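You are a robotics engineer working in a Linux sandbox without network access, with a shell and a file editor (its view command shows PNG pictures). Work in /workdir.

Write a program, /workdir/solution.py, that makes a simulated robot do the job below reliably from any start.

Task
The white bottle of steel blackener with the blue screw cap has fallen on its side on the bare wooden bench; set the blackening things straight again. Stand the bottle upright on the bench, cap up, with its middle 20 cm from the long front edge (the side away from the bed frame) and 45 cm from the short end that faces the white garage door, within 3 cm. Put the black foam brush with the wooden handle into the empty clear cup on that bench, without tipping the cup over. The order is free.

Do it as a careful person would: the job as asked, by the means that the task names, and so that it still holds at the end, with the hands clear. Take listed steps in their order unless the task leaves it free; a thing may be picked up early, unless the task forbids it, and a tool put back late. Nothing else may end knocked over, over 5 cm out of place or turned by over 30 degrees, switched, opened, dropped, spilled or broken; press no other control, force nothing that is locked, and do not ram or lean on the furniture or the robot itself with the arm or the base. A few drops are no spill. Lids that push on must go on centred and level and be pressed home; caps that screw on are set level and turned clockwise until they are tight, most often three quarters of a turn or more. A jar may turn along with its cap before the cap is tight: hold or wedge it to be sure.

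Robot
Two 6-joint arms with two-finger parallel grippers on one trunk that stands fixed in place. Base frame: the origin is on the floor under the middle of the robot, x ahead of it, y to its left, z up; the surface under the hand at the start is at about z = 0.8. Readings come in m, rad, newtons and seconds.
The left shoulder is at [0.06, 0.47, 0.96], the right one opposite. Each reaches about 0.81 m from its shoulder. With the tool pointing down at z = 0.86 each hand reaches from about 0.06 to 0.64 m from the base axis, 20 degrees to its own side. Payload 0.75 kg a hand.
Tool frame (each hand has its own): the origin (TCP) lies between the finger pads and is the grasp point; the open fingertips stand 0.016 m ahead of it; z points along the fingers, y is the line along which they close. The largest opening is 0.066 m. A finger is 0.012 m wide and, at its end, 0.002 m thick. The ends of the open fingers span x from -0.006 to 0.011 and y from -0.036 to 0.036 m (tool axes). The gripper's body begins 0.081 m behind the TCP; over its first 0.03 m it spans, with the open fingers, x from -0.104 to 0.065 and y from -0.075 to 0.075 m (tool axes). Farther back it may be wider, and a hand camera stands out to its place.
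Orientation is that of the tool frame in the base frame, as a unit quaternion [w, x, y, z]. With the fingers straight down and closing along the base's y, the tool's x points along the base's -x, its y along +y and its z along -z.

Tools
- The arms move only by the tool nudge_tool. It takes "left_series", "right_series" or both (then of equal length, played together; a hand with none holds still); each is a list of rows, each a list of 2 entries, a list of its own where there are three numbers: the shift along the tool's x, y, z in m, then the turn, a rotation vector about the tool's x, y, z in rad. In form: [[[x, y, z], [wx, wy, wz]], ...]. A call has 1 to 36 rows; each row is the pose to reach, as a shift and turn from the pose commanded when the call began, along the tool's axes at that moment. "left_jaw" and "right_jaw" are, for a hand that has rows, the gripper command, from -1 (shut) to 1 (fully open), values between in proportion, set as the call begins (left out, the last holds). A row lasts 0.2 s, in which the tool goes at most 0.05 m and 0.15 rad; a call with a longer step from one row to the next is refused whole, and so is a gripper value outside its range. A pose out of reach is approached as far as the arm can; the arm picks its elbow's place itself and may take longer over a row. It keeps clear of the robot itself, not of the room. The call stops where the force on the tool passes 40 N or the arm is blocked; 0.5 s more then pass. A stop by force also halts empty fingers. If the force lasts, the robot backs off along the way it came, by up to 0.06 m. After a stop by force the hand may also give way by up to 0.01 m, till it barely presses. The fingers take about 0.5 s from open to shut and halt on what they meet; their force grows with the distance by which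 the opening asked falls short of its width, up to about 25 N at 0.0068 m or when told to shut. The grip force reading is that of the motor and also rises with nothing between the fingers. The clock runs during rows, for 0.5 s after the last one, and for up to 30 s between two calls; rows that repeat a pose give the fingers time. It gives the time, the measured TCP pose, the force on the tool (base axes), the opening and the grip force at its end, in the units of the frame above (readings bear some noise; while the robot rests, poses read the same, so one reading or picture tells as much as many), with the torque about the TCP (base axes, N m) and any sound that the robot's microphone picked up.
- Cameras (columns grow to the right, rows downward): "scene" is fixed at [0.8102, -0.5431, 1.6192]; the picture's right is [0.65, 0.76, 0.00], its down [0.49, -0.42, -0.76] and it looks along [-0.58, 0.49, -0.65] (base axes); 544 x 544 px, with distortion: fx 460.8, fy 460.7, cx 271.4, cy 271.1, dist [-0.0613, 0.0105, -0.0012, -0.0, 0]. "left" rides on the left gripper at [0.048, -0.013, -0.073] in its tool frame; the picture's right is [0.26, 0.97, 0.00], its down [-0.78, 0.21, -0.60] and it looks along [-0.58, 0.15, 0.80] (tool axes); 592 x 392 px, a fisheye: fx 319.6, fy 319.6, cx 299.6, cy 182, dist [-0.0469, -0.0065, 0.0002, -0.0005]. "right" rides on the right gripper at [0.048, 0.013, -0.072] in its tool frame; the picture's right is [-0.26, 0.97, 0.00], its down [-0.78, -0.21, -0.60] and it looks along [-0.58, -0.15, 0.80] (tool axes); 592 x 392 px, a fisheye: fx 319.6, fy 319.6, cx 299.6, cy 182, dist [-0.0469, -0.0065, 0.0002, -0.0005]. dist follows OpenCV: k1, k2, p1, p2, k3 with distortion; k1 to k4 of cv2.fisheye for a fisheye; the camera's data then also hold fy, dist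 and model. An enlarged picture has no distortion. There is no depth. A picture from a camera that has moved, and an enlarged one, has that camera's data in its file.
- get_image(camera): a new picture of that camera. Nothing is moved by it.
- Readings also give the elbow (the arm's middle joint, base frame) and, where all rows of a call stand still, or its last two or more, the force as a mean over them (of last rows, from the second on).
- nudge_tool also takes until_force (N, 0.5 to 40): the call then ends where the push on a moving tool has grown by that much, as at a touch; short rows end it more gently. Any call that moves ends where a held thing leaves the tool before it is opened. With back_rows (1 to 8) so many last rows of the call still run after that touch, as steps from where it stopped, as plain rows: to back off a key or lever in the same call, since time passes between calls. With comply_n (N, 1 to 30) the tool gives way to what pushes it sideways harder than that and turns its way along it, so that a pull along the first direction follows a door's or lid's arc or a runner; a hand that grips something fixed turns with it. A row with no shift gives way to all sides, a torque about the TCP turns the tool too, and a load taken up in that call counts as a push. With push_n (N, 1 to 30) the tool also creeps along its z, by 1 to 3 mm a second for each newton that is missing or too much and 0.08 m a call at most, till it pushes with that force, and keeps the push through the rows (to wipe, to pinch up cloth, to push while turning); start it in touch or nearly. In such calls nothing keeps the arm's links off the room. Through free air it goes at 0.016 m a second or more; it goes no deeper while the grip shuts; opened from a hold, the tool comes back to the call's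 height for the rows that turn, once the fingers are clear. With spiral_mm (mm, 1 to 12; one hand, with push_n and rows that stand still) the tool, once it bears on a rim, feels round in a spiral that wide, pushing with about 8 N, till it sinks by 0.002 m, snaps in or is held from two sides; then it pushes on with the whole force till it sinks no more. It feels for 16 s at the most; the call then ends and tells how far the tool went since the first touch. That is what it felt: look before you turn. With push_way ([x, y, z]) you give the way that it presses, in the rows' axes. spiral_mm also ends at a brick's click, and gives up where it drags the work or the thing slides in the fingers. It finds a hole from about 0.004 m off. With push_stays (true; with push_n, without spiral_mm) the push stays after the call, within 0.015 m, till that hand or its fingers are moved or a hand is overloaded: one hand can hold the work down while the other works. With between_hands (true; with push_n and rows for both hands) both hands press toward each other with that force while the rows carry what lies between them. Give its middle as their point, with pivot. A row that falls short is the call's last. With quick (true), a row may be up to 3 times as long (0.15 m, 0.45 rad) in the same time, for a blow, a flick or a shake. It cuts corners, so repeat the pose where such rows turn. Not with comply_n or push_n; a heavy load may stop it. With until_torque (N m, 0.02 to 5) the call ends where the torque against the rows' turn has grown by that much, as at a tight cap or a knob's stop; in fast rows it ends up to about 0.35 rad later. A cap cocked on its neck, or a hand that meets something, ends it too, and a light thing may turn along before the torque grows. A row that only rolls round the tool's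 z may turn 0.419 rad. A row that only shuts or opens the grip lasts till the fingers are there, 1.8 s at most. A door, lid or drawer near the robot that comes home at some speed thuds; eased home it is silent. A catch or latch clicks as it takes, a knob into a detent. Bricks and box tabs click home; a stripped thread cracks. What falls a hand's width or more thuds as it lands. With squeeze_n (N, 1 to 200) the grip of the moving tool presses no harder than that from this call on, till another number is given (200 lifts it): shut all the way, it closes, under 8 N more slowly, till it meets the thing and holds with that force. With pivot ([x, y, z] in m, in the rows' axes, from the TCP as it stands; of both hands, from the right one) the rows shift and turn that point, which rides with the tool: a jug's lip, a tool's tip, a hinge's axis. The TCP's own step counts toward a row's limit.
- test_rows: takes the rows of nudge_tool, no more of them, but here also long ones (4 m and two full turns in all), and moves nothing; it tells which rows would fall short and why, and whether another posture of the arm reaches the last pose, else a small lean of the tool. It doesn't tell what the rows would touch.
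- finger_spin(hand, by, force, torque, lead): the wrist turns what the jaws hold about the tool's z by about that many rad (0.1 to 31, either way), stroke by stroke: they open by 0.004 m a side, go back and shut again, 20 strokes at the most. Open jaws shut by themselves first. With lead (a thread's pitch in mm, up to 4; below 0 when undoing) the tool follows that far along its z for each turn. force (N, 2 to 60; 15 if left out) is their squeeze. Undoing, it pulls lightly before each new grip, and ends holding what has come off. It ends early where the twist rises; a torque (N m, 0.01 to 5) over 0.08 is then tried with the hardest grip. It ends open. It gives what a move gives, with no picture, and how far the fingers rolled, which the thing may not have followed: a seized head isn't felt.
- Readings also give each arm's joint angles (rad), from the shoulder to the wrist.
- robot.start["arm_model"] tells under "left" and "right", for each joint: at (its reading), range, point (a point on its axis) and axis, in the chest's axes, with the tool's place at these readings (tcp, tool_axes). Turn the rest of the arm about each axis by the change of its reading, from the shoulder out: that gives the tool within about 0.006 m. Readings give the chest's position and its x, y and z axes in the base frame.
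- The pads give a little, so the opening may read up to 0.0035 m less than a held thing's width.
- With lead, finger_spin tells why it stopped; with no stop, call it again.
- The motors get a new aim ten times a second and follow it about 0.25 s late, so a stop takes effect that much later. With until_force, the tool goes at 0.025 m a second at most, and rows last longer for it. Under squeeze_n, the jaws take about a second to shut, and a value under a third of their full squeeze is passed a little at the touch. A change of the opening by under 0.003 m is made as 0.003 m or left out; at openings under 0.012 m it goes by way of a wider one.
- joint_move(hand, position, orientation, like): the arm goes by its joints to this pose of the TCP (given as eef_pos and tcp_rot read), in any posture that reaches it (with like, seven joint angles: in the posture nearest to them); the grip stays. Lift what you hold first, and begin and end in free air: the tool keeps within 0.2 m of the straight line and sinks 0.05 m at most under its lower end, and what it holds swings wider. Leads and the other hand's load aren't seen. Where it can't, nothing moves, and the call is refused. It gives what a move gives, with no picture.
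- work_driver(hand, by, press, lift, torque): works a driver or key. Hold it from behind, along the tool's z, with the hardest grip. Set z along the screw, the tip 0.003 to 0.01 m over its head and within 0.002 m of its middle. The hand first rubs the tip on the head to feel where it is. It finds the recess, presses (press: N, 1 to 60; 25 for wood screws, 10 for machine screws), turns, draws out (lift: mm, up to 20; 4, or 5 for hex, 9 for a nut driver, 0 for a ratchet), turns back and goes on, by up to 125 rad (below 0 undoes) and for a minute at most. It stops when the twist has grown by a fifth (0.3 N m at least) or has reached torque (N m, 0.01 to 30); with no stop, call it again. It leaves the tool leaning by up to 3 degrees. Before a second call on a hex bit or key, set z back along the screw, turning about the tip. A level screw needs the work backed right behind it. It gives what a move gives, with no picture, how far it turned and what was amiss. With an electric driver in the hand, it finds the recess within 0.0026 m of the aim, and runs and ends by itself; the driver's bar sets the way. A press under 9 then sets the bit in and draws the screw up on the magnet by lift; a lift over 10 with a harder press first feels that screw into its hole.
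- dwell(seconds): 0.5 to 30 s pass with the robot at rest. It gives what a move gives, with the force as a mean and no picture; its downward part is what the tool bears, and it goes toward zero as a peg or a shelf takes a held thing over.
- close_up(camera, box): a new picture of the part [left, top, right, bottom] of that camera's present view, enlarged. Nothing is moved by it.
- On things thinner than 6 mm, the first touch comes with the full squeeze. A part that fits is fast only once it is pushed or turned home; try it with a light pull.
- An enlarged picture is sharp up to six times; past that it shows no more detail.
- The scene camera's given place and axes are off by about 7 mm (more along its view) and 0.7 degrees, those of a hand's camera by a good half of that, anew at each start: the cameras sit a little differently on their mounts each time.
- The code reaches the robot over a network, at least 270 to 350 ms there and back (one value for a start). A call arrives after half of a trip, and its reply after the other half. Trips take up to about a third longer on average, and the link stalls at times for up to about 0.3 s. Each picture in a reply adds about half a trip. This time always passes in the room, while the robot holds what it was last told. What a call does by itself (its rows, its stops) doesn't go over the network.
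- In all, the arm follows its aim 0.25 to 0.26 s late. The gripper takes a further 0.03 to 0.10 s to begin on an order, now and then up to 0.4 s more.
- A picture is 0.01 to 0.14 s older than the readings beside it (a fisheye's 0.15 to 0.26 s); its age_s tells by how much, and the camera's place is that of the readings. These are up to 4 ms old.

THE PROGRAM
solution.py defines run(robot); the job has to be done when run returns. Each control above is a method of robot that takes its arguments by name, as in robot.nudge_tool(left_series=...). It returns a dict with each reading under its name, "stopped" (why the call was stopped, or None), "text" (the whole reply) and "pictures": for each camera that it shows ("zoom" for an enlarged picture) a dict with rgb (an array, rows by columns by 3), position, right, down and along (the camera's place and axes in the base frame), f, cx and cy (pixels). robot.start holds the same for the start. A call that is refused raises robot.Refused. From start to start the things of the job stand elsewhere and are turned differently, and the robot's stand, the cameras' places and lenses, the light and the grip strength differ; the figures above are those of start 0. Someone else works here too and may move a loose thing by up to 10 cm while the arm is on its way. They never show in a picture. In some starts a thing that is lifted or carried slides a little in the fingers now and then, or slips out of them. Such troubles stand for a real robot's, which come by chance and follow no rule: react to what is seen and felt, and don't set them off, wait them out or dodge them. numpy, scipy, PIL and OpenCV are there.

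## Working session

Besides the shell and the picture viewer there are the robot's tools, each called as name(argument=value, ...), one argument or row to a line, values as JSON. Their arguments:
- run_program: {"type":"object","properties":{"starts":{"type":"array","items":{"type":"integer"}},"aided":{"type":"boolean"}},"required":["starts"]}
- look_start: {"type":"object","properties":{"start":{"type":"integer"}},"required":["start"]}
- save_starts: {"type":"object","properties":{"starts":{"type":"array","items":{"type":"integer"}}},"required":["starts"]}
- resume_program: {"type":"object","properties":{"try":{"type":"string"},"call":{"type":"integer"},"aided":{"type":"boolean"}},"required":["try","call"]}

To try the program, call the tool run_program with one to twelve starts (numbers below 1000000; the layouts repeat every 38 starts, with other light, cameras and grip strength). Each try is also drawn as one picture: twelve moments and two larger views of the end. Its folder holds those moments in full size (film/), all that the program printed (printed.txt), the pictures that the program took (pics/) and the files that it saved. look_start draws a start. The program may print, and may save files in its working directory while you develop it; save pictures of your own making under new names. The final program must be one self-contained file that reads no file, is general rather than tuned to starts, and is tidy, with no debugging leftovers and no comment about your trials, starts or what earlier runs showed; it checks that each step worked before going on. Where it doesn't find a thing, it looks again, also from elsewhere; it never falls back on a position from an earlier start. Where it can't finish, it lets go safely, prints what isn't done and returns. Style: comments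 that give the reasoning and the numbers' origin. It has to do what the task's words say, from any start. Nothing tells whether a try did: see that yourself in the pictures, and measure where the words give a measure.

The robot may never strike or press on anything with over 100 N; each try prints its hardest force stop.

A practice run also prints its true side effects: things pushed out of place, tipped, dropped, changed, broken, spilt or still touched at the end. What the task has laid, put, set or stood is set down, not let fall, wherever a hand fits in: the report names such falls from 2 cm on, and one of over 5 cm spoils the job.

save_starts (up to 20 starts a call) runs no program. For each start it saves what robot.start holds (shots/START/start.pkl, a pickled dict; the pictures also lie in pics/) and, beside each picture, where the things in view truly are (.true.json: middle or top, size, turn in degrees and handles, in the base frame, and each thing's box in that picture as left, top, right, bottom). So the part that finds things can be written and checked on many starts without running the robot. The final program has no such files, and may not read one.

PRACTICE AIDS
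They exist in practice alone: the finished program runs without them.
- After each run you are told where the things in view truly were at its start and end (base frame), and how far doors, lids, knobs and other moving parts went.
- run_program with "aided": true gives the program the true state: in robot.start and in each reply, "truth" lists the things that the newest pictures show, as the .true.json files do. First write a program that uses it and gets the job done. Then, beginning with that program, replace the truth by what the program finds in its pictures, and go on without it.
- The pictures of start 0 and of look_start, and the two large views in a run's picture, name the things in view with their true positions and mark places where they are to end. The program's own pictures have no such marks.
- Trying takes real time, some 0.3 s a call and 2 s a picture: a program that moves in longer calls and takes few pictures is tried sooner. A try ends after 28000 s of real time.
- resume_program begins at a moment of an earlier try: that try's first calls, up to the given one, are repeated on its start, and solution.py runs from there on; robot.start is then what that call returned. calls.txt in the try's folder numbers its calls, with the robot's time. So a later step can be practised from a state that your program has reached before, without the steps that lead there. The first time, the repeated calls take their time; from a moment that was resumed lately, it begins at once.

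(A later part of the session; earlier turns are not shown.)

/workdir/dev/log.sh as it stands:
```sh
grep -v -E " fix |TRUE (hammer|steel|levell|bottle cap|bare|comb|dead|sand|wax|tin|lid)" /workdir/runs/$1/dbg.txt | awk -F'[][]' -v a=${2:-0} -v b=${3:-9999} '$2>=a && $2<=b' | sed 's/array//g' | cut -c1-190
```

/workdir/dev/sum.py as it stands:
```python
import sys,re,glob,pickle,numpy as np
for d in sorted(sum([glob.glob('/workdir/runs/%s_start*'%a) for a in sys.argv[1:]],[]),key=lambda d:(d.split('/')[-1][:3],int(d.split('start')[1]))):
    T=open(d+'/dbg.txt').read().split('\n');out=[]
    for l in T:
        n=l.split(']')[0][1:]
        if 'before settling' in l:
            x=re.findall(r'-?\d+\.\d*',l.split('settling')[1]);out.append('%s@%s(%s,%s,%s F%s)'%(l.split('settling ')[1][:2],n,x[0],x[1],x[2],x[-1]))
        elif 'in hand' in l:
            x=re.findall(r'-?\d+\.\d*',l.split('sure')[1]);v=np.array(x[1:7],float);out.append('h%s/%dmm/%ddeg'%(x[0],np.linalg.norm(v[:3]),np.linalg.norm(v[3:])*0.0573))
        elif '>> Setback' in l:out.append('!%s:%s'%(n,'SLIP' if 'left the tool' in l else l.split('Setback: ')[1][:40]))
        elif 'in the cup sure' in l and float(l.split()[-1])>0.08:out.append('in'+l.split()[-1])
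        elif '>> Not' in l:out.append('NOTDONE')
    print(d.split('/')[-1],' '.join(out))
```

```bash
cd /workdir; python dev/sum.py 017; sh dev/log.sh 017_start27 60 170
```

```text
017_start23 bo@44(0.2,-0.8,-1.4 F4.8) h0.48/4mm/8deg h0.56/1mm/1deg br@89(1.3,2.5,6.7 F4.0) h0.85/5mm/2deg in0.57 in0.28
017_start25 bo@45(1.4,-1.1,1.2 F4.6) h0.41/3mm/9deg h0.57/1mm/0deg br@90(-0.6,-1.3,0.1 F6.8) h0.67/3mm/1deg in0.62 in0.63
017_start26 bo@45(0.2,-0.1,-0.4 F4.5) h0.65/4mm/21deg h0.62/2mm/2deg br@110(-1.2,0.2,0.4 F5.5) br@146(0.1,0.1,1. F8.2) h0.75/5mm/1deg in0.58 in0.66
017_start27 bo@45(-0.3,0.7,-1.7 F5.4) h0.52/3mm/3deg h0.56/2mm/3deg !81:the brush has been moved !105:the brush has been moved !128:the brush has been moved !154:the brush has been moved !186:the brush has been moved !209:the brush has been moved !229:the brush has been moved !252:the brush has been moved !286:the brush has been moved NOTDONE
017_start28 bo@45(1.2,-0.6,1.1 F4.6) !47:SLIP bo@78(-0.2,-1.6,-0.8 F5.1) h0.56/2mm/11deg h0.52/5mm/2deg br@125(1.7,-1.,0.5 F6.0) h0.74/5mm/6deg h0.79/2mm/1deg in0.69 in0.61
017_start29 bo@43(0.8,-1.1,1.9 F4.2) h0.50/9mm/3deg h0.56/2mm/1deg br@87(-0.5,-0.6,1.4 F6.3) br@121(0.6,0.4,1.7 F9.4) h0.53/5mm/1deg in0.67 in0.58
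[63]    bottle sure 0.61 (([0.504, 0.251, 0.963]), ([ 0.01,  0.01, -1.  ]))
[63]    bottle off [0.001 0.002 0.163]
[69]    cup sure 0.60 (([ 0.509, -0.239,  0.8  ]), ([0., 0., 1.]))
[69]    in the cup sure 0.00
[69]    brush sure 0.93 (([ 0.418, -0.015,  0.808]), ([-0.49, -0.87,  0.  ]))
[69]    plan brush 2.49 SHIFT right 0.0 0.08 0.02 [ 0.373 -0.051] [-0. -1.]
[74]    brush sure 0.74 (([ 0.418, -0.015,  0.808]), ([-0.49, -0.87,  0.  ]))
[74]    plan brush 1.89 SHIFT right 0.0 0.08 0.02 [ 0.373 -0.051] [-0. -1.]
[77]    brush sure 0.23 (([ 0.418, -0.014,  0.808]), ([-0.48, -0.88,  0.  ]))
[77]    old place [[0.35, 0.36], [0.88, 0.9]]
[77]    plan brush 1.89 SHIFT right 0.0 0.08 0.02 [ 0.373 -0.051] [-0. -1.]
[79]       TRUE foam brush [0.383, -0.03, 0.808] -116.0 0
[80]       TRUE foam brush [0.39, -0.004, 0.808] -120.0 0
[81]    brush sure 0.53 (([0.434, 0.067, 0.808]), ([-0.51, -0.86,  0.  ]))
[81] >> Setback: the brush has been moved
[91]    cup sure 0.21 (([ 0.607, -0.151,  0.8  ]), ([0., 0., 1.]))
[91]    brush sure 0.92 (([0.435, 0.069, 0.808]), ([-0.51, -0.86,  0.  ]))
[91]    plan brush 2.70 SHIFT right -15.0 0.08 0.03 [ 0.373 -0.051] [-0. -1.]
[95]    brush sure 0.92 (([0.434, 0.068, 0.808]), ([-0.51, -0.86,  0.  ]))
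[95]    plan brush 2.10 SHIFT right -15.0 0.08 0.03 [ 0.373 -0.051] [-0. -1.]
[98]    brush sure 0.53 (([0.434, 0.068, 0.808]), ([-0.51, -0.86,  0.  ]))
[98]    plan brush 2.10 SHIFT right -15.0 0.08 0.03 [ 0.373 -0.051] [-0. -1.]
[102]    brush sure 0.47 (([0.434, 0.068, 0.808]), ([-0.51, -0.86,  0.  ]))
[105]    brush sure 0.29 (([ 0.489, -0.172,  0.808]), ([-0.01,  1.  ,  0.  ]))
[105] >> Setback: the brush has been moved
[114]    cup sure 0.58 (([ 0.509, -0.239,  0.8  ]), ([0., 0., 1.]))
[114]    in the cup sure 0.01
[114]    brush sure 0.89 (([0.433, 0.068, 0.808]), ([-0.5 , -0.86,  0.  ]))
[114]    plan brush 2.70 SHIFT right -15.0 0.08 0.03 [ 0.373 -0.051] [-0. -1.]
[118]    brush sure 0.96 (([0.434, 0.068, 0.808]), ([-0.51, -0.86,  0.  ]))
[118]    plan brush 2.10 SHIFT right -15.0 0.08 0.03 [ 0.373 -0.051] [-0. -1.]
[121]    brush sure 0.51 (([0.434, 0.068, 0.808]), ([-0.51, -0.86,  0.  ]))
[121]    plan brush 2.10 SHIFT right -15.0 0.08 0.03 [ 0.373 -0.051] [-0. -1.]
[125]    brush sure 0.50 (([0.434, 0.068, 0.808]), ([-0.5 , -0.86,  0.  ]))
[128]    brush sure 0.28 (([ 0.489, -0.171,  0.808]), ([-0.01,  1.  ,  0.  ]))
[128] >> Setback: the brush has been moved
[137]    cup sure 0.67 (([ 0.508, -0.238,  0.8  ]), ([0., 0., 1.]))
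[137]    in the cup sure 0.04
[137]    brush sure 0.78 (([0.434, 0.068, 0.808]), ([-0.5 , -0.86,  0.  ]))
[137]    plan brush 2.70 SHIFT right -15.0 0.08 0.03 [ 0.373 -0.051] [-0. -1.]
[141]    brush sure 0.94 (([0.434, 0.068, 0.808]), ([-0.51, -0.86,  0.  ]))
[141]    plan brush 2.10 SHIFT right -15.0 0.08 0.03 [ 0.373 -0.051] [-0. -1.]
[144]    brush sure 0.52 (([0.434, 0.068, 0.808]), ([-0.51, -0.86,  0.  ]))
[144]    plan brush 2.10 SHIFT right -15.0 0.08 0.03 [ 0.373 -0.051] [-0. -1.]
[148]    brush sure 0.49 (([0.434, 0.068, 0.808]), ([-0.5 , -0.86,  0.  ]))
[151]    brush sure 0.23 (([0.435, 0.069, 0.808]), ([-0.49, -0.87,  0.  ]))
[151]    old place [[0.27, 0.42], [0.92, 0.83]]
[154]    brush sure 0.29 (([ 0.49 , -0.171,  0.808]), ([-0.02,  1.  ,  0.  ]))
[154] >> Setback: the brush has been moved
[163]    cup sure 0.66 (([ 0.509, -0.238,  0.8  ]), ([0., 0., 1.]))
[163]    in the cup sure 0.00
[163]    brush sure 0.88 (([0.434, 0.068, 0.808]), ([-0.5 , -0.86,  0.  ]))
[170]    bottle sure 0.62 (([0.504, 0.251, 0.963]), ([ 0.01,  0.01, -1.  ]))
[170]    bottle off [0.001 0.002 0.163]
```

```bash
cd /workdir && ls && wc -l src/*.py && cat src/f_job.py
```

```text
dev
pics
runs
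shots
solution.py
src
src_v1
start0
  213 src/a_geom.py
  228 src/b_grain.py
  233 src/c_arm.py
  371 src/d_things.py
  302 src/e_place.py
  399 src/f_job.py
 1746 total


# ------------------------------------------------------------------ the job
#
# Both things lie flat and have to end upright. Each is taken by its upper end with the fingers
# leaning toward the other end, so that a quarter turn leaves the hand leaning the other way.

# `grip` is the tool's pose in the thing's frame, `inward` the angles from before the grasp to it,
# `outward` those from the grasp on, and `onward` those at the thing's new place.
Plan = namedtuple("Plan", "arm grip gap inward outward onward target final")
STANDOFF = 0.07                    # m before a grasp and after letting go; the fingers are clear by then
HOVER = 0.016                      # m under the carried bottle; its weight bends the arm by about 6 mm of that
BRUSH_HOLD = 0.03                  # m from the handle's end: room to slide, yet the fingers stay over the rim
BRUSH_DEPTH = 0.009                # m from the TCP to the handle's axis, with which the fingertips just touch the bench
BRUSH_LEAN = 0.21                  # rad; at 0.34 the handle would touch the rim
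MOST_TRIES = 9                     # for each thing; a move, a slip or laying the brush elsewhere takes one each
BRUSH_GAP = 0.04                   # fingers this far apart pass the handle with 15 mm to each side


def grips(tilts, along, depth):
    """Tool poses in a thing's frame, with the hand's camera on either side, and the tilt of each.

    The fingers close across the axis, `along` it from the origin, with the axis `depth` ahead of the TCP.
    """
    tilt, flip, along = (a.ravel() for a in np.meshgrid(np.radians(tilts), (0, np.pi), along))
    pad = Pose((-0.003, 0, -depth))                   # the pads' middle is 3 mm off the TCP (task text)
    return Pose(along[:, None] * UP, about(1, tilt - np.pi / 2) @ about(2, flip)) @ pad, tilt


def backed(tools, n=5):
    """Ways that end at these tool poses and begin STANDOFF behind them."""
    return tools[..., None] @ Pose(-np.linspace(STANDOFF, 0, n)[:, None] * UP)


def straight(start, end, n=8):
    return start.nudged(np.linspace(0, 1, n)[:, None] * end.minus(start))


def likeness(arm, q, last):
    """A small bonus for grasps like the last plan's, so that near ties don't swap the hand about."""
    if last is None or last.arm is not arm:
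        return 0.0
    return 0.6 * ramp(np.abs(q - last.inward[-1]).max(-1), 0.5, 0.1)


def raising(bottle, goal, turns, late):
    """Ways of the bottle from where it is to upright over the goal, for each turn about the vertical.

    Held by its cap it is too heavy to keep level, so its heel slides on the bench at first.
    From 30 degrees on the heel is eased off, since a hand a little too low would then bend the grip.
    """
    share = np.linspace(0, 1, 24)
    ahead = bottle.R[:, 0] + bottle.R[:, 2]
    first = np.arcsin(np.clip(-bottle.R[2, 2], 0, 1))
    rise = first + (np.pi / 2 - first) * share
    place = bottle.p + (goal - bottle.p) * ramp(share, 0.08, 1)[:, None]
    place[:, 2] = (BENCH_Z + BOTTLE_RADIUS * np.cos(rise) + BOTTLE_LENGTH * np.sin(rise)
                   + HOVER * ramp(rise, 0.5, 1.45) * ramp(share, 0, 0.08))
    return rod(place, np.arctan2(ahead[1], ahead[0]) + turns[:, None] * share ** late, rise)


def plan_bottle(place, last):
    bottle, best = place.things["bottle"], (np.inf, None)
    if is_upright(bottle):                            # any side will do, and no turn is needed
        starts, turns = [standing(bottle.p, a) for a in np.radians(np.arange(0, 360, 15))], np.zeros(1)
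        options, tilt = grips([30, 45, 60, 75], -0.001, 0.001)
    else:
        starts, turns = [bottle], np.radians(np.arange(-180, 181, 15))
        options, tilt = grips([15, 30, 45, 55], -0.001, 0.001)
    for start, late, arm in itertools.product(starts, (1, 2.5)[:len(turns)], place.arms):
        poses = raising(start, place.goal, turns, late)
        body = place.free_space(poses(np.outer((0.06, 0.10, 0.14), UP)), ["bottle"]).min((1, 2)) - BOTTLE_RADIUS
        inward = arm.angles(backed(start @ options))
        tools = poses @ options[:, None, None]
        outward, onward = arm.angles(tools), arm.angles(backed(tools[:, :, -1].shifted(-HOVER * UP)))
        cost = ((place.hazard(arm, inward, OPEN, ignore=["bottle"]) - likeness(arm, inward[:, -1], last)
                 + 2 * (tilt - np.pi / 4) ** 2)[:, None]
                + place.hazard(arm, outward, CAP_WIDTH, ignore=["bottle"]) / 2
                + place.hazard(arm, onward, OPEN, ignore=["bottle"]) / 2
                + 0.3 * np.abs(turns) + 3 * ramp(body, 0.015, -0.015) ** 2)
        g, t = np.unravel_index(cost.argmin(), cost.shape)
        if cost[g, t] < best[0]:
            best = (cost[g, t], Plan(arm, options[g], OPEN, inward[g], outward[g, t], onward[g, t], place.goal + 0.08 * UP, True))
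            dbg = (arm.side, np.degrees(tilt[g]).round(), g >= len(tilt) // 2, np.degrees(turns[t]).round(), late)  #DBG
    if best[1] is None:
        raise Setback("no grasp of the bottle's cap is in reach")
    print("   plan bottle %.2f" % best[0], *dbg)  #DBG
    return best[1]


def insertions(place, arm, grip):
    """Ways that lower the gripped brush into the cup, from all sides and leaning both ways; and their costs."""
    direction, lean = (a.ravel() for a in np.meshgrid(np.radians(np.arange(0, 360, 10)), (-BRUSH_LEAN, BRUSH_LEAN)))
    # The foam's tip goes from well over the rim to 3 mm over the cup's floor, which is 3 mm thick.
    tips = place.things["cup"].p + np.r_[CUP_HEIGHT + ROOM, np.linspace(CUP_HEIGHT + 0.008, 0.006, 8)][:, None] * UP
    tools = rod(tips, direction[:, None], np.pi / 2 - lean[:, None]) @ Pose(-BRUSH_LENGTH * UP) @ grip
    ways = arm.angles(tools)
    both = np.concatenate([ways, arm.angles(backed(tools[:, -1]))[:, ::-1]], 1)
    return ways, place.hazard(arm, both, BRUSH_GAP, ignore=["brush"], hollow=True)


def brush_grasps(place, arm, tools):
    """Ways in to the brush and up from it, for tool poses on its handle; and their costs."""
    inward = arm.angles(backed(tools))
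    outward = arm.angles(tools[..., None].shifted(np.linspace(0, 0.06, 4)[:, None] * UP))
    cost = np.maximum(*(place.hazard(arm, way, BRUSH_GAP, ignore=["brush"], low=True) for way in (inward, outward)))
    return inward, outward, cost


def open_spots(place):
    """Poses in which the brush could lie well on the bench and clear of everything."""
    x, y, direction = (a.ravel() for a in np.meshgrid(
        np.arange(0.07, 0.3, 0.045), np.arange(-1.2, -0.4, 0.045), np.radians(np.arange(0, 360, 30))))
    poses = rod(place.edges(np.stack([x, y, 0 * x + 0.008], -1)), direction)
    line = poses(np.outer(np.linspace(0, BRUSH_LENGTH, 8), UP))
    return poses[(place.free_space(line, ["brush"]).min(1) > 0.045) & (place.edges.inverse()(line)[..., 0].min(1) > 0.05)]


def plan_brush(place, last):
    """A grasp that brings the brush into the cup, or else one that first lays it somewhere handier."""
    if not place.things["cup"]:
        place.seek("cup")
    brush, cup = place.things["brush"], place.things["cup"]
    options, tilt = grips([0, 15, 30, 45], BRUSH_HOLD, BRUSH_DEPTH)
    spots_, best = open_spots(place), (np.inf, None)
    from_spot = np.full(len(spots_.p), np.inf)
    for arm in place.arms:
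        inward, outward, taking = brush_grasps(place, arm, brush @ options)
        later = brush_grasps(place, arm, spots_[:, None] @ options)[2]
        for g in range(len(tilt)):
            ways, cost = insertions(place, arm, options[g])
            from_spot = np.minimum(from_spot, later[:, g] + cost.min())
            cost += taking[g] - likeness(arm, inward[g, -1], last) + 0.3 * effort(ways[:, 0] - outward[g, -1])
            if cost.min() < best[0]:
                best = (cost.min(), Plan(arm, options[g], BRUSH_GAP, inward[g], outward[g], ways[cost.argmin()],
                                         cup.p + 0.14 * UP, True))
                dbg = (arm.side, np.degrees(tilt[g]).round(), g >= len(tilt) // 2, divmod(int(cost.argmin()), 36), taking[g].round(2))  #DBG
    # For laying it elsewhere any part of the handle will do, and the hand may lean either way.
    options, tilt = grips(np.arange(-45, 46, 15), (0.025, 0.055, 0.085), BRUSH_DEPTH)
    handy = np.argsort(from_spot + 2 * np.linalg.norm(spots_.p - brush.p, axis=1))[:120]
    for arm in place.arms:
        inward, outward, taking = brush_grasps(place, arm, brush @ options)
        _, laying, cost = brush_grasps(place, arm, spots_[handy, None] @ options)
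        cost += (taking - likeness(arm, inward[:, -1], last) + 0.3 * tilt ** 2 + from_spot[handy, None]
                 + 0.4 * effort(laying[:, :, -1] - outward[:, -1]) + 1.6)      # the 1.6 is for handling it twice
        k, g = np.unravel_index(cost.argmin(), cost.shape)
        if cost[k, g] < best[0]:
            best = (cost[k, g], Plan(arm, options[g], BRUSH_GAP, inward[g], outward[g], laying[k, g, ::-1],
                                     spots_[handy[k]](0.085 * UP), False))
            dbg = ("SHIFT", arm.side, np.degrees(tilt[g]).round(), options[g].p[2].round(2), taking[g].round(2), spots_[handy[k]].p[:2], spots_[handy[k]].R[:2, 2].round(1))  #DBG
    if best[1] is None:
        raise Setback("no grasp of the brush is in reach")
    print("   plan brush %.2f" % best[0], *dbg)  #DBG
    return best[1]


def still_seen(place, name, arm):
    """Look at a thing from the hand that is reaching for it, and update its pose; tells whether it is there."""
    views = place.look(place.middle(name), 0.15, [arm])
    if place.locate(name, views):
        return True
    # The hand may hide one part, or its shadow dull it, while the other still shows in its old place.
    print("   old place", fit_shape(THINGS[name].shape, place.things[name], views, SLIDE / 4)[1].round(2).tolist())  #DBG
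    return fit_shape(THINGS[name].shape, place.things[name], views, SLIDE / 4)[1].max() > 0.22


def approach(place, name, planner):
    """Bring a hand before the thing, planning anew after each look, since it may be moved meanwhile."""
    plan = posted = None
    for _ in range(8):
        plan = planner(place, plan)
        arm, other = plan.arm, place.other(plan.arm)
        way = np.vstack([plan.inward, plan.outward[::3], plan.onward[::-2]])
        miss = arm.tool.minus(arm.tool_at(plan.inward[0]))
        if posted is not other or place.apart(other, other.q, way) < ROOM:
            # The other hand is to watch the new place; this one first takes a close look from above.
            place.watch(other, plan.target, place.posture(other, SURVEY[1]), 0.33, way)
            place.watch(arm, place.middle(name), plan.inward[0], 0.22)
            posted = other
        elif np.linalg.norm(miss[:3]) < 0.015 and np.linalg.norm(miss[3:]) < 0.15:
            return plan
        else:
            place.travel(arm, plan.inward[0])
        if not still_seen(place, name, arm):
            place.seek(name)
            posted = None
    raise Setback("the %s did not stay put" % name)


def holds(arm, name):
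    """Whether the opening fits the gripped end; it may read 3.5 mm less (task text)."""
    width = {"bottle": CAP_WIDTH, "brush": HANDLE_WIDTH}[name]
    return width - 0.005 < arm.gap < width + 0.004


def take(place, name, plan):
    """Reach in by short steps with a look after each, so as not to run into a thing that was moved; then grip."""
    arm, planned = plan.arm, place.things[name]
    arm.follow(plan.inward[:1], SLOW, **arm.jaw(plan.gap))
    for q in plan.inward[1:]:
        arm.follow([q], SLOW)
        # From so near, the estimate alone may wander by 7 mm.
        if not still_seen(place, name, arm) or np.linalg.norm(place.things[name].p - planned.p) > 0.012:
            raise Setback("the %s has been moved" % name)
    print("   before settling", name, (arm.tool.minus(arm.tool_at(plan.inward[-1])) * 1e3).round(1), arm.force)  #DBG
    if arm.force[2] < 14:                             # more than friction: the fingertips are on the bench
        arm.settle(plan.inward[-1], 0.003, 1)
    print("   at grasp", (arm.tool.minus(arm.tool_at(plan.inward[-1])) * 1e3).round(1))  #DBG
    arm.grip(0)
    print("   gap", arm.gap)  #DBG
    if not holds(arm, name):
        raise Setback("the fingers missed the %s" % name)
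    arm.hold, place.things[name] = plan.grip, None


def check_grip(place, name, arm, target, radius):
    """Measure the grip anew with the other cameras, since a thing may turn or slide in it; gives their pictures."""
    part, pivot = (BOTTLE[1], 0.0) if name == "bottle" else (BRUSH[0], BRUSH_HOLD)
    views = place.look(target, radius, [place.other(arm)])
    at = arm.load @ Pose(pivot * UP)
    guesses = [at.nudged(np.r_[0, 0, 0, a * arm.tool.R[:, 1]]) @ Pose((slid - pivot) * UP)
               for a in np.arange(-0.6, 0.61, 0.06) for slid in (-0.012, 0, 0.012, 0.024)]
    guesses.sort(key=lambda guess: -marks([part], guess[None], views, 0.008).sum())
    pose, sure = best_fit([part], guesses[:2] + [arm.load], views, lambda guess: np.r_[[0.004] * 3, [0.05] * 3], pivot)
    print("   in hand sure %.2f" % sure, (pose.minus(arm.load) * 1e3).round(0), pose(THINGS[name].middle * UP).round(4), pose.R[:, 2].round(3))  #DBG
    if sure > 0.3:
        arm.hold = pose.inverse() @ arm.tool
    if not holds(arm, name):
        raise Setback("the %s slipped out" % name)
    return views


def let_go(place, name, plan):
    """Open and draw back along the fingers; a thing that was held is taken to rest right below."""
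    arm = plan.arm
    if arm.hold:
        lowest = arm.load(np.vstack(THINGS[name].bodies))[:, 2].min()
        place.things[name], arm.hold = arm.load.shifted((BENCH_Z - lowest) * UP), None
    arm.grip(plan.gap)
    way = arm.angles(backed(arm.tool)[::-1])
    if joint_room(way).min() < -0.2:                  # no room behind, so straight up
        way = arm.angles(straight(arm.tool, arm.tool.shifted(STANDOFF * UP)))
    arm.follow(way, STEADY)
    if plan.gap < OPEN:
        arm.grip(OPEN)


def carry_bottle(place, plan):
    """Raise the bottle over the goal, true it up by sight, and set it down."""
    arm = plan.arm
    arm.follow(plan.outward, SLOW * 1.2)
    for _ in range(4):
        check_grip(place, "bottle", arm, plan.target, 0.14)
        now = arm.load
        lean = angle_between(now.R[:, 2], -UP)
        upright = Pose(standing(place.goal).p + HOVER * UP, turn(lean * unit(np.cross(now.R[:, 2], -UP))) @ now.R)
        if lean < 0.04 and np.linalg.norm(now.p - upright.p) < 0.008:
            break
        # Any turn about the vertical will do, so take the one that suits the arm.
        spins = np.radians(np.arange(-40, 41, 10))
        ways = np.array([arm.angles(straight(now, upright.nudged(np.r_[0, 0, 0, spin * UP])) @ arm.hold) for spin in spins])
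        cost = place.hazard(arm, ways, CAP_WIDTH) + np.abs(spins)
        if not np.isfinite(cost.min()):
            break
        arm.follow(ways[cost.argmin()], SLOW)
        arm.settle(ways[cost.argmin(), -1], 0.003)
    if not is_upright(arm.load, 0.25):                # it would topple from about 0.42 rad
        raise Setback("the bottle could not be brought upright")
    # Aiming 1 mm too low leaves it standing for sure, pressed by a few newtons.
    down = arm.tool.shifted((BENCH_Z + BOTTLE_LENGTH - 0.001 - arm.load.p[2]) * UP)
    arm.follow(arm.angles(straight(arm.tool, down)), SLOW / 2, touching=True)
    print("   down", (arm.tool.minus(down) * 1e3).round(1))  #DBG


def return_bottle(place, plan):
    """Lay the bottle back the way it came."""
    arm = plan.arm
    arm.follow(plan.outward[effort(plan.outward - arm.q).argmin()::-1], SLOW, touching=True)


def brush_load(arm):
    """Balls that cover the gripped brush, in the tool's frame."""
    balls = np.array([(0, 0, z, 0.007) for z in (0.005, 0.04, 0.07, 0.10)]
                     + [(0, y, z, 0.014) for y in (-0.014, 0.014) for z in (0.125, 0.162)])
    return np.c_[arm.hold.inverse()(balls[:, :3]), balls[:, 3]]


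def lay_brush(place, arm, way):
    """Carry the brush to the head of a way down to the bench, and lay it there."""
    place.travel(arm, way[0], brush_load(arm), STEADY)
    arm.follow(way[:-1], STEADY)
    arm.settle(way[-2], 0.003)
    arm.follow(way[-1:], SLOW, touching=True)


def carry_brush(place, plan):
    """Bring the brush over the cup, find both anew by sight, and lower it to the cup's floor."""
    arm, way = plan.arm, plan.onward
    arm.follow(plan.outward, STEADY)
    if not plan.final:
        return lay_brush(place, arm, way)
    for _ in range(6):
        if effort(way[0] - arm.q) > 0.1:
            place.travel(arm, way[0], brush_load(arm), STEADY * 1.5)
        arm.settle(way[0], 0.003)
        if not place.locate("cup", check_grip(place, "brush", arm, place.things["cup"].p + 0.15 * UP, 0.17)):
            place.seek("cup")
        ways, cost = insertions(place, arm, arm.hold)
        cost += 2 * effort(ways[:, 0] - arm.q)
        if not np.isfinite(cost.min()):
            raise Setback("the cup is out of reach with this grip")
        way = ways[cost.argmin()]
        miss = arm.tool.minus(arm.tool_at(way[0]))
        print("   over cup", (miss * 1e3).round(1))  #DBG
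        if np.linalg.norm(miss[:3]) < 0.012 and np.linalg.norm(miss[3:]) < 0.1:
            break
    else:
        raise Setback("the brush did not come over the cup")
    arm.follow(way[:2], SLOW)
    arm.settle(way[1], 0.003)
    arm.follow(way[2:], SLOW * 1.5)
    print("   in cup", (arm.tool.minus(arm.tool_at(way[-1])) * 1e3).round(1))  #DBG


def return_brush(place, plan):
    """Lift the brush above the cup's height and lay it on a free spot."""
    arm = plan.arm
    rise = BENCH_Z + CUP_HEIGHT + ROOM - arm.load(BRUSH_LENGTH * UP)[2]
    if rise > 0 and is_upright(arm.load, 0.6):
        arm.follow(arm.angles(straight(arm.tool, arm.tool.shifted(rise * UP))), STEADY)
    _, ways, cost = brush_grasps(place, arm, open_spots(place) @ plan.grip)
    cost += 0.4 * effort(ways[:, -1] - arm.q)
    if not np.isfinite(cost).any():
        raise Setback("no free spot for the brush is in reach")
    lay_brush(place, arm, ways[cost.argmin(), ::-1])


def sink(place, name, arm):
    """Lower a held thing straight down till it rests on something."""
    lowest = arm.load(np.vstack(THINGS[name].bodies))[:, 2].min()
    down = arm.tool.shifted((BENCH_Z - lowest) * UP)
    arm.follow(arm.angles(straight(arm.tool, down)), SLOW / 2, touching=True, until_force=20)


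def bottle_done(place):
    """Upright, and within half of the task's 3 cm; the rest is for the error of measuring."""
    bottle = place.things["bottle"]
    print("   bottle off", bottle.p - place.goal)  #DBG
    return is_upright(bottle) and np.linalg.norm((bottle.p - place.goal)[:2]) < 0.015


def brush_done(place):
    """The brush is seen on end nowhere but in the cup, and the cup is found only while it stands."""
    return is_upright(place.things["brush"], 0.8)


Job = namedtuple("Job", "aim done plan carry put_back")
JOBS = {"bottle": Job("stand the bottle on its place", bottle_done, plan_bottle, carry_bottle, return_bottle),
        "brush": Job("put the brush into the cup", brush_done, plan_brush, carry_brush, return_brush)}


def handle(place, name):
    """One try at a thing; however it goes, the hand ends open and drawn back."""
    job = JOBS[name]
    plan = approach(place, name, job.plan)
    if attempt(place, take, name, plan) and not attempt(place, job.carry, plan):
        plan.arm.grip(0)                              # a slip shows once the fingers have shut
        if holds(plan.arm, name) and not attempt(place, job.put_back, plan) and holds(plan.arm, name):
            attempt(place, sink, name, plan.arm)
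    let_go(place, name, plan)


def work(place, undone):
    """Look at each thing and handle it till it is seen done; the last round only looks."""
    tries = dict.fromkeys(JOBS, 0)
    for _ in range(4):
        before = dict(tries)
        for name, job in JOBS.items():
            for last in (False, False, False, False, True):
                seen = attempt(place, Workplace.seek, name)
                undone[name] = not (seen and job.done(place))
                if last or not seen or not undone[name] or tries[name] == MOST_TRIES:
                    break
                tries[name] += 1
                attempt(place, handle, name)
        if tries == before:                           # nothing was touched since these looks
            break


def run(robot):
    undone = dict.fromkeys(JOBS, True)
    place = Workplace(robot)
    if attempt(place, Workplace.survey):
        print("goal", place.goal)  #DBG
        work(place, undone)
        for arm in place.arms:
            attempt(place, Workplace.park, arm)
    left = [JOBS[name].aim for name in JOBS if undone[name]]
    print("Not done: %s." % "; ".join(left) if left else "Done: the bottle stands on its place and the brush is in the cup.")
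```

```bash
cd /workdir && cat src/e_place.py
```

```text
# --------------------------------------------- the workplace: looking and moving

# The left hand's first looks (the right one mirrors them): place, way of the fingers, and azimuth
# of the tool's x in degrees. They stay 0.35 m over the bench, show the work from all sides and
# turn every joint, which the calibration needs.
SURVEY = [((0.30, 0.47, 1.16), (0, 0, -1), 180), ((0.26, 0.22, 1.17), (0.3, 0, -1), 175),
          ((0.37, 0.17, 1.16), (0.15, -0.3, -1), 100), ((0.52, 0.37, 1.15), (0.35, -0.3, -1), 60),
          ((0.40, 0.30, 1.15), (0.25, 0.35, -1), -125)]
AREAS = np.array([(0.47, y, 0.82) for y in (-0.25, 0.05, 0.35)])       # 0.24 m round these is in reach
ROOM = 0.035                                          # m to keep from things: thrice the arm's lag


def effort(change):
    """Size of a change of angles, each joint weighed by how much it sweeps the hand about."""
    return np.linalg.norm(change * (1, 1, 0.8, 0.5, 0.5, 0.25), axis=-1)


def joint_room(q):
    """How far (rad) angles are from their nearest limit; negative beyond it."""
    return np.minimum(q - LOW, HIGH - q).min(-1)


def attempt(place, step, *arguments):
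    """Run a step and tell whether it came through."""
    try:
        step(place, *arguments)
    except (Setback, place.robot.Refused, ValueError) as trouble:      # the last is a fit that broke down
        print("Setback:", trouble)
        if isinstance(trouble, ValueError): import traceback; print(traceback.format_exc())  #DBG
        return False
    return True


class Workplace:
    """The arms and cameras in one calibrated frame, and what is known of the bench."""

    def __init__(self, robot):
        self.robot = robot
        self.arms = [Arm(robot, side) for side in ("left", "right")]
        self.scene = View(robot.start["pictures"]["scene"])
        self.things = dict.fromkeys(THINGS)           # latest pose of each; None while held or lost
        self.sightings = dict.fromkeys(THINGS, [])    # the pictures that each pose rests on
        self.reference = self.field = self.edges = self.goal = None
        self.rng = np.random.default_rng(0)

    def other(self, arm):
        return self.arms[arm is self.arms[0]]

    @staticmethod
    def posture(arm, look, lift=0.0):
        place, way, azimuth = look
        mirror = np.array([1, arm.sign, 1])
        return arm.angles(Pose(mirror * place + lift * UP, frame(mirror * way, mirror * heading(np.radians(azimuth)))))

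    def close_up(self, camera, view, target, radius):
        """An enlarged picture of the ball round `target`, placed like `view`; None if it isn't in sight."""
        size, pixel = np.array(view.rgb.shape[1::-1]) - 1, view.project(target)
        if not view.contains(pixel):
            return None
        half = int(np.clip(radius * view.f[0] / np.linalg.norm(target - view.pose.p), 45, size.min() // 2))
        middle = np.clip(pixel, half, size - half).astype(int)
        zoom = picture(self.robot, camera, np.r_[middle - half, middle + half]).placed(view.pose)
        if view.hidden is not None:
            pixels = view.project(view.pose(zoom.lens_rays(zoom.pixels())))
            zoom.hidden = sample(view.hidden.astype(np.float32), pixels) > 0.5
        return zoom

    def survey(self):
        """Look all round, calibrate cameras and arms on the wood's grain, and map the bench."""
        scene, grains, shots, placed = [self.scene], [Grain.of(self.scene)], [], {}
        for lift in (0.0, -0.025):                    # the second round only if too little was made out
            for look in SURVEY:
                play({arm: arm.rows_to(between(arm.q, self.posture(arm, look, lift)), FAST) for arm in self.arms},
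                     left_jaw=1, right_jaw=1)
                if look is SURVEY[0]:                 # the arms are out of the scene camera's way
                    tiles = [v for v in (self.close_up("scene", self.scene, a, 0.24) for a in AREAS) if v]
                    scene, grains = scene + tiles, grains + [Grain.of(v) for v in tiles]
                shots += [(arm, arm.solve(arm.read), picture(self.robot, arm.side)) for arm in self.arms]
            for k in 2 * list(range(len(shots))):     # each placed picture widens the map for the rest
                view = None if k in placed else register(shots[k][2], Grain.merged(grains))
                if view:
                    placed[k] = view
                    grains.append(Grain.of(view))
            if all(sum(shots[k][0] is arm for k in placed) >= 3 for arm in self.arms):
                break
        else:
            raise Setback("the hands' cameras could not be placed on the bench")
        scene, *hands = adjust([scene] + [[view] for view in placed.values()])
        hands = [(*shots[k][:2], view) for k, (view,) in zip(placed, hands)]
        for arm, read, view in hands:
            arm.fixes.append((read, view.pose, view.spread))
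        carry = calibrate(self.arms, free_map=True)
        for arm in self.arms:
            find_fingers(arm, [view for owner, _, view in shots if owner is arm])
        for arm, _, view in hands:
            view.hidden = arm.fingers
        views = [view.placed(carry(view.pose)) for view in scene + [view for _, _, view in hands]]
        self.scene = views[0]
        self.reference = Grain.merged([Grain.of(view) for view in views])
        measured = find_goal(views)
        if measured is None:
            raise Setback("the bench's edges were not made out")
        self.goal, self.edges = measured
        for name in THINGS:
            self.locate(name, views[1:])
        self.map_obstacles(views)
        for name in THINGS:                           # till it is found, a thing passes for an obstacle
            if not self.things[name] and attempt(self, Workplace.seek, name):
                self.map_obstacles(views)

    def map_obstacles(self, views):
        known = [pose(body) for name, pose in self.things.items() if pose for body in THINGS[name].bodies]
        self.field = distance_field(carve(views, self.edges, known))

    def look(self, target, radius, arms):
        """New pictures of the ball round `target` from the scene camera and from these empty hands."""
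        views = [self.close_up("scene", self.scene, target, radius)]
        for arm in arms:
            view = picture(self.robot, arm.side).placed(arm.camera_at(arm.q))
            view.hidden = arm.hidden_in(view)
            fix = register(view, self.reference)
            print("   fix", arm.side, fix and ((fix.pose.minus(view.pose) * 1e3).round(1), fix.good, round(fix.spread * 1e3, 1)))  #DBG
            # A spread under 0.9 mm takes about a hundred patches, which don't agree by chance.
            # A weaker match counts only if it is near the calibrated arm's word.
            if fix and (fix.spread < 0.0009 or all(abs(fix.pose.minus(view.pose)) < 0.6 * HAND_DOUBT + 3 * fix.spread)):
                arm.fixes.append((arm.solve(arm.read), fix.pose, fix.spread))
                calibrate([arm], free_map=False)
                view = fix if fix.spread < 0.0015 else view.placed(arm.camera_at(arm.q))
            views.append(view)
            if np.linalg.norm(target - view.pose.p) > 1.6 * radius:
                views.append(self.close_up(arm.side, view, target, radius))
        return [view for view in views if view]

    def locate(self, name, views):
        """Update a thing's pose from these pictures; tells whether it was seen."""
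        kind, last = THINGS[name], self.things[name]
        pose, sure = best_fit(kind.shape, kind.guesses(views) + ([last] if last else []), views, kind.doubt, kind.middle)
        print("  ", name, "sure %.2f" % sure, pose and (pose.p.round(4), pose.R[:, 2].round(2)))  #DBG
        if sure < kind.enough:
            return False
        if last and np.abs((pose(kind.bodies[0]) - last(kind.bodies[0])).mean(0)).max() < 0.008:
            views = self.sightings[name][-6:] + views     # it has not been moved, so those still count
            pose = fit_shape(kind.shape, pose, views, kind.doubt(pose) / 2, kind.middle)[0]
        self.things[name], self.sightings[name] = pose, views
        return True

    def middle(self, name):
        return self.things[name](THINGS[name].middle * UP)

    def locate_in_cup(self, views):
        """Update the cup's pose, and the brush's if it shows in there; tells whether it does."""
        if not self.locate("cup", views):
            return False
        pose, sure = best_fit(BRUSH_IN_CUP, guess_brush_in(self.things["cup"], views), views,
                              lambda guess: np.array([0.003, 0.003, 0.001, 0.03, 0.03, 0.3]), HANDLE_LENGTH)
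        print("   in the cup sure %.2f" % sure)  #DBG
        if sure > 0.15:                               # an empty cup scores about 0
            self.things["brush"] = pose
        return sure > 0.15

    def seek(self, name):
        """Look for a thing from fresh sides: where it should be, then all over the bench."""
        likely = [self.middle(thing) for thing in [name] + ["cup"] * (name == "brush") if self.things[thing]]
        for target in likely + 2 * list(AREAS):
            movers = [arm for arm in self.arms if arm.gap > OPEN - 0.004]
            for arm in movers:
                near = self.posture(arm, SURVEY[self.rng.integers(1, len(SURVEY) - 1)])
                self.watch(arm, target, near, 0.3)
            views = self.look(target, 0.2, movers)
            if name == "brush" and self.locate_in_cup(views) or self.locate(name, views):
                return
        self.things[name] = None
        raise Setback("the %s was not found" % name)

    def free_space(self, points, ignore=(), hollow=False):
        """Distance from points to whatever stands on the bench."""
        cells = np.moveaxis((points - GRID_ORIGIN) / VOXEL, -1, 0)
        room = ndimage.map_coordinates(self.field, cells, order=1, mode="nearest")
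        sizes = {"bottle": (0, BOTTLE_LENGTH, BOTTLE_RADIUS), "cup": (0, CUP_HEIGHT, CUP_RIM, hollow),
                 "brush": (0, BRUSH_LENGTH, 0.015)}
        for name, pose in self.things.items():
            if pose and name not in ignore:
                room = np.minimum(room, to_cylinder(points, pose, *sizes[name]))
        return room

    def clearance(self, arm, q, gap, ignore=(), hollow=False, low=False):
        """Least distance from the arm at each of a stack of angles to things and to the bench.

        With `low` the fingers may come down to the bench.
        """
        centres, radii = arm.balls(q, gap)
        room = self.free_space(centres, ignore, hollow) - radii
        height = centres[..., 2] - BENCH_Z - radii
        return np.minimum(room.min(-1), height[..., 2 * len(FINGER_BALLS) * low:].min(-1))

    def apart(self, arm, q, other_q):
        """Least distance from the arm at each of a stack of angles to the other one along a way."""
        centres, radii = arm.balls(q, OPEN)
        others = self.other(arm).balls(other_q, OPEN)[0].reshape(-1, 3)
        return (cKDTree(others).query(centres)[0] - radii).min(-1) - 0.035

    def hazard(self, arm, ways, gap, **how):
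        """Cost of each of a stack of ways, from how near it comes to things and to the joints' limits."""
        limits = joint_room(ways).min(-1)
        steps = np.diff(ways, axis=-2)
        able = (limits > 0) & (np.abs(steps).max((-1, -2)) < 0.5)      # a larger step is a joint's wrap
        free = np.zeros(able.shape)
        free[able] = self.clearance(arm, ways[able], gap, **how).min(-1)
        cost = 3 * ramp(free, ROOM, 0) ** 2 + 1.5 * ramp(limits, 0.3, 0) ** 2
        return np.where(free > 0, cost + 0.15 * effort(steps).sum(-1), np.inf)

    def landing(self, points):
        """Cost of a slip from each of these places: least from low over the open middle of the bench."""
        x, y, z = np.moveaxis(self.edges.inverse()(points), -1, 0)
        to_edge = np.min([x, BENCH_DEPTH - x, -y, BENCH_LENGTH + y], axis=0)
        to_things = self.free_space(points - (z[..., None] - VOXEL) * UP)
        # A stick may bounce and topple about half as far as it falls.
        return 20 * ramp(to_edge, 0.04 + 0.5 * z, -0.03) ** 2 + 4 * ramp(to_things, 0.03 + 0.3 * z, 0) + 10 * z

    def route(self, arm, goal, load=None):
        """A way through free air to these angles, or None; `load` is balls (x, y, z, radius) in the tool's frame."""
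        ends = np.array([arm.q, goal])

        def judge(ways):
            """Free room along each way, and the cost of its steps apart from that."""
            free = np.minimum(self.clearance(arm, ways, arm.gap), self.apart(arm, ways, self.other(arm).q) - 0.02)
            steps = effort(np.diff(ways, axis=-2))
            if load is None:
                return free, steps, 1
            balls = arm.tool_at(ways)(load[:, :3])
            free = np.minimum(free, (np.minimum(self.free_space(balls), balls[..., 2] - BENCH_Z) - load[:, 3]).min(-1))
            middle = balls.mean(-2)
            return free, steps + 3 * np.linalg.norm(np.diff(middle, axis=-2), axis=-1), 1 + self.landing(middle)

        least, slack = min(judge(ends)[0].min() - 0.004, 0.015), min(joint_room(ends).min(), 0)
        share = np.linspace(0, 1, 41)
        straight_way = ends[0] + np.outer(share, ends[1] - ends[0])
        # The straight way is bowed by three sine waves, drawn ever closer round the best ones so far.
        waves = np.sin(np.outer(share, (1, 2, 3)) * np.pi) / (1, 3, 6)
        best, mean, spread = (np.inf, None, False), np.zeros((3, 6)), np.zeros((3, 6))
        for round_ in range(17):
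            bows = mean + spread * self.rng.normal(size=(200 if round_ else 1, 3, 6))
            ways = straight_way + waves @ bows
            free, steps, rate = judge(ways)
            beyond = (slack - joint_room(ways)).clip(0).max(1)
            cost = (steps * (rate * (1 + 40 * ramp(free, ROOM, -ROOM) ** 2))[:, 1:]).sum(1)
            cost += 1000 * ((least - free.min(1)).clip(0) + beyond)
            order = np.argsort(cost)[:20]
            k = order[0]
            if cost[k] < best[0]:
                best = (cost[k], ways[k], free[k].min() >= least and beyond[k] < 0.02)
            if best[2] and load is None and (round_ >= 6 or not round_ and free[k, 2:-2].min() > ROOM):
                break
            mean = bows[order].mean(0)
            spread = 0.7 * bows[order].std(0) + 0.3 * spread if round_ else spread + 0.35
        return best[1][1:] if best[2] else None

    def travel(self, arm, goal, load=None, pace=FAST):
        way = self.route(arm, goal, load)
        if way is None:
            raise Setback("no free way for the %s arm" % arm.side)
        arm.follow(way, pace)

    def watch(self, arm, target, near, distance, other_way=None):
        """Bring a hand's camera to a free view of `target`, in a posture like `near`.

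        It keeps off `other_way`, the angles that the other arm is about to go through.
        """
        azimuth, slope, reach, roll = (a.ravel() for a in np.meshgrid(
            np.radians(np.arange(0, 360, 20)), np.radians([30, 45, 60, 75]), distance * np.array([0.8, 1, 1.3, 1.7]),
            np.radians(np.arange(0, 360, 30))))
        sight = rod(target, azimuth, slope) @ Pose(-reach[:, None] * UP, about(2, roll))
        # The target is to show above the fingertips, 16 degrees from the tool's z.
        q = arm.angles(sight @ Pose((0, 0, 0), about(1, 0.28)) @ Pose(-arm.to_camera.p))
        able = joint_room(q) > 0.05
        q, slope, reach, eyes = q[able], slope[able], reach[able], sight.p[able]
        other_q = np.vstack([self.other(arm).q] + ([] if other_way is None else [other_way]))
        free = np.minimum(self.clearance(arm, q, OPEN), self.apart(arm, q, other_q) - 0.04)
        line = target + unit(eyes - target)[:, None] * np.linspace(0.05, 1, 20)[:, None] * reach[:, None, None]
        blocked = self.free_space(line, THINGS).min(1)
        if other_way is not None:
            balls = cKDTree(self.other(arm).balls(other_way[-1], 0)[0][4:])
            blocked = np.minimum(blocked, balls.query(line)[0].min(1) - 0.03)
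        camera = arm.camera_at(q)
        axis = camera.R[..., 2]
        ahead = self.edges.inverse()(camera.p + axis * (BENCH_Z - camera.p[:, 2:]) / np.minimum(axis[:, 2:], -0.1))
        cost = (0.6 * effort(q - near) + np.abs(np.log(reach / distance))
                + 0.8 * ramp(slope, 1.1, 0.3) + 2 * ramp(blocked, 0.03, 0) + 1000 * (ROOM + 0.01 - free).clip(0)
                # The grain has to fill much of the picture.
                + 1.5 * ramp(np.linalg.norm(ahead - self.edges.inverse()(target), axis=1), 0.12, 0.5)
                + ramp(ahead[:, 0], 0.08, -0.05)
                # A side that the scene camera doesn't see tells more.
                + 0.6 * ramp(unit(eyes - target) @ unit(self.scene.pose.p - target), 0.6, 1))
        for k in np.argsort(cost)[:12:4]:             # if no view can be reached, the present one has to do
            way = self.route(arm, q[k]) if cost[k] < 10 else None
            if way is not None:
                return arm.follow(way, FAST)

    def park(self, arm):
        self.travel(arm, self.posture(arm, SURVEY[0]))
```

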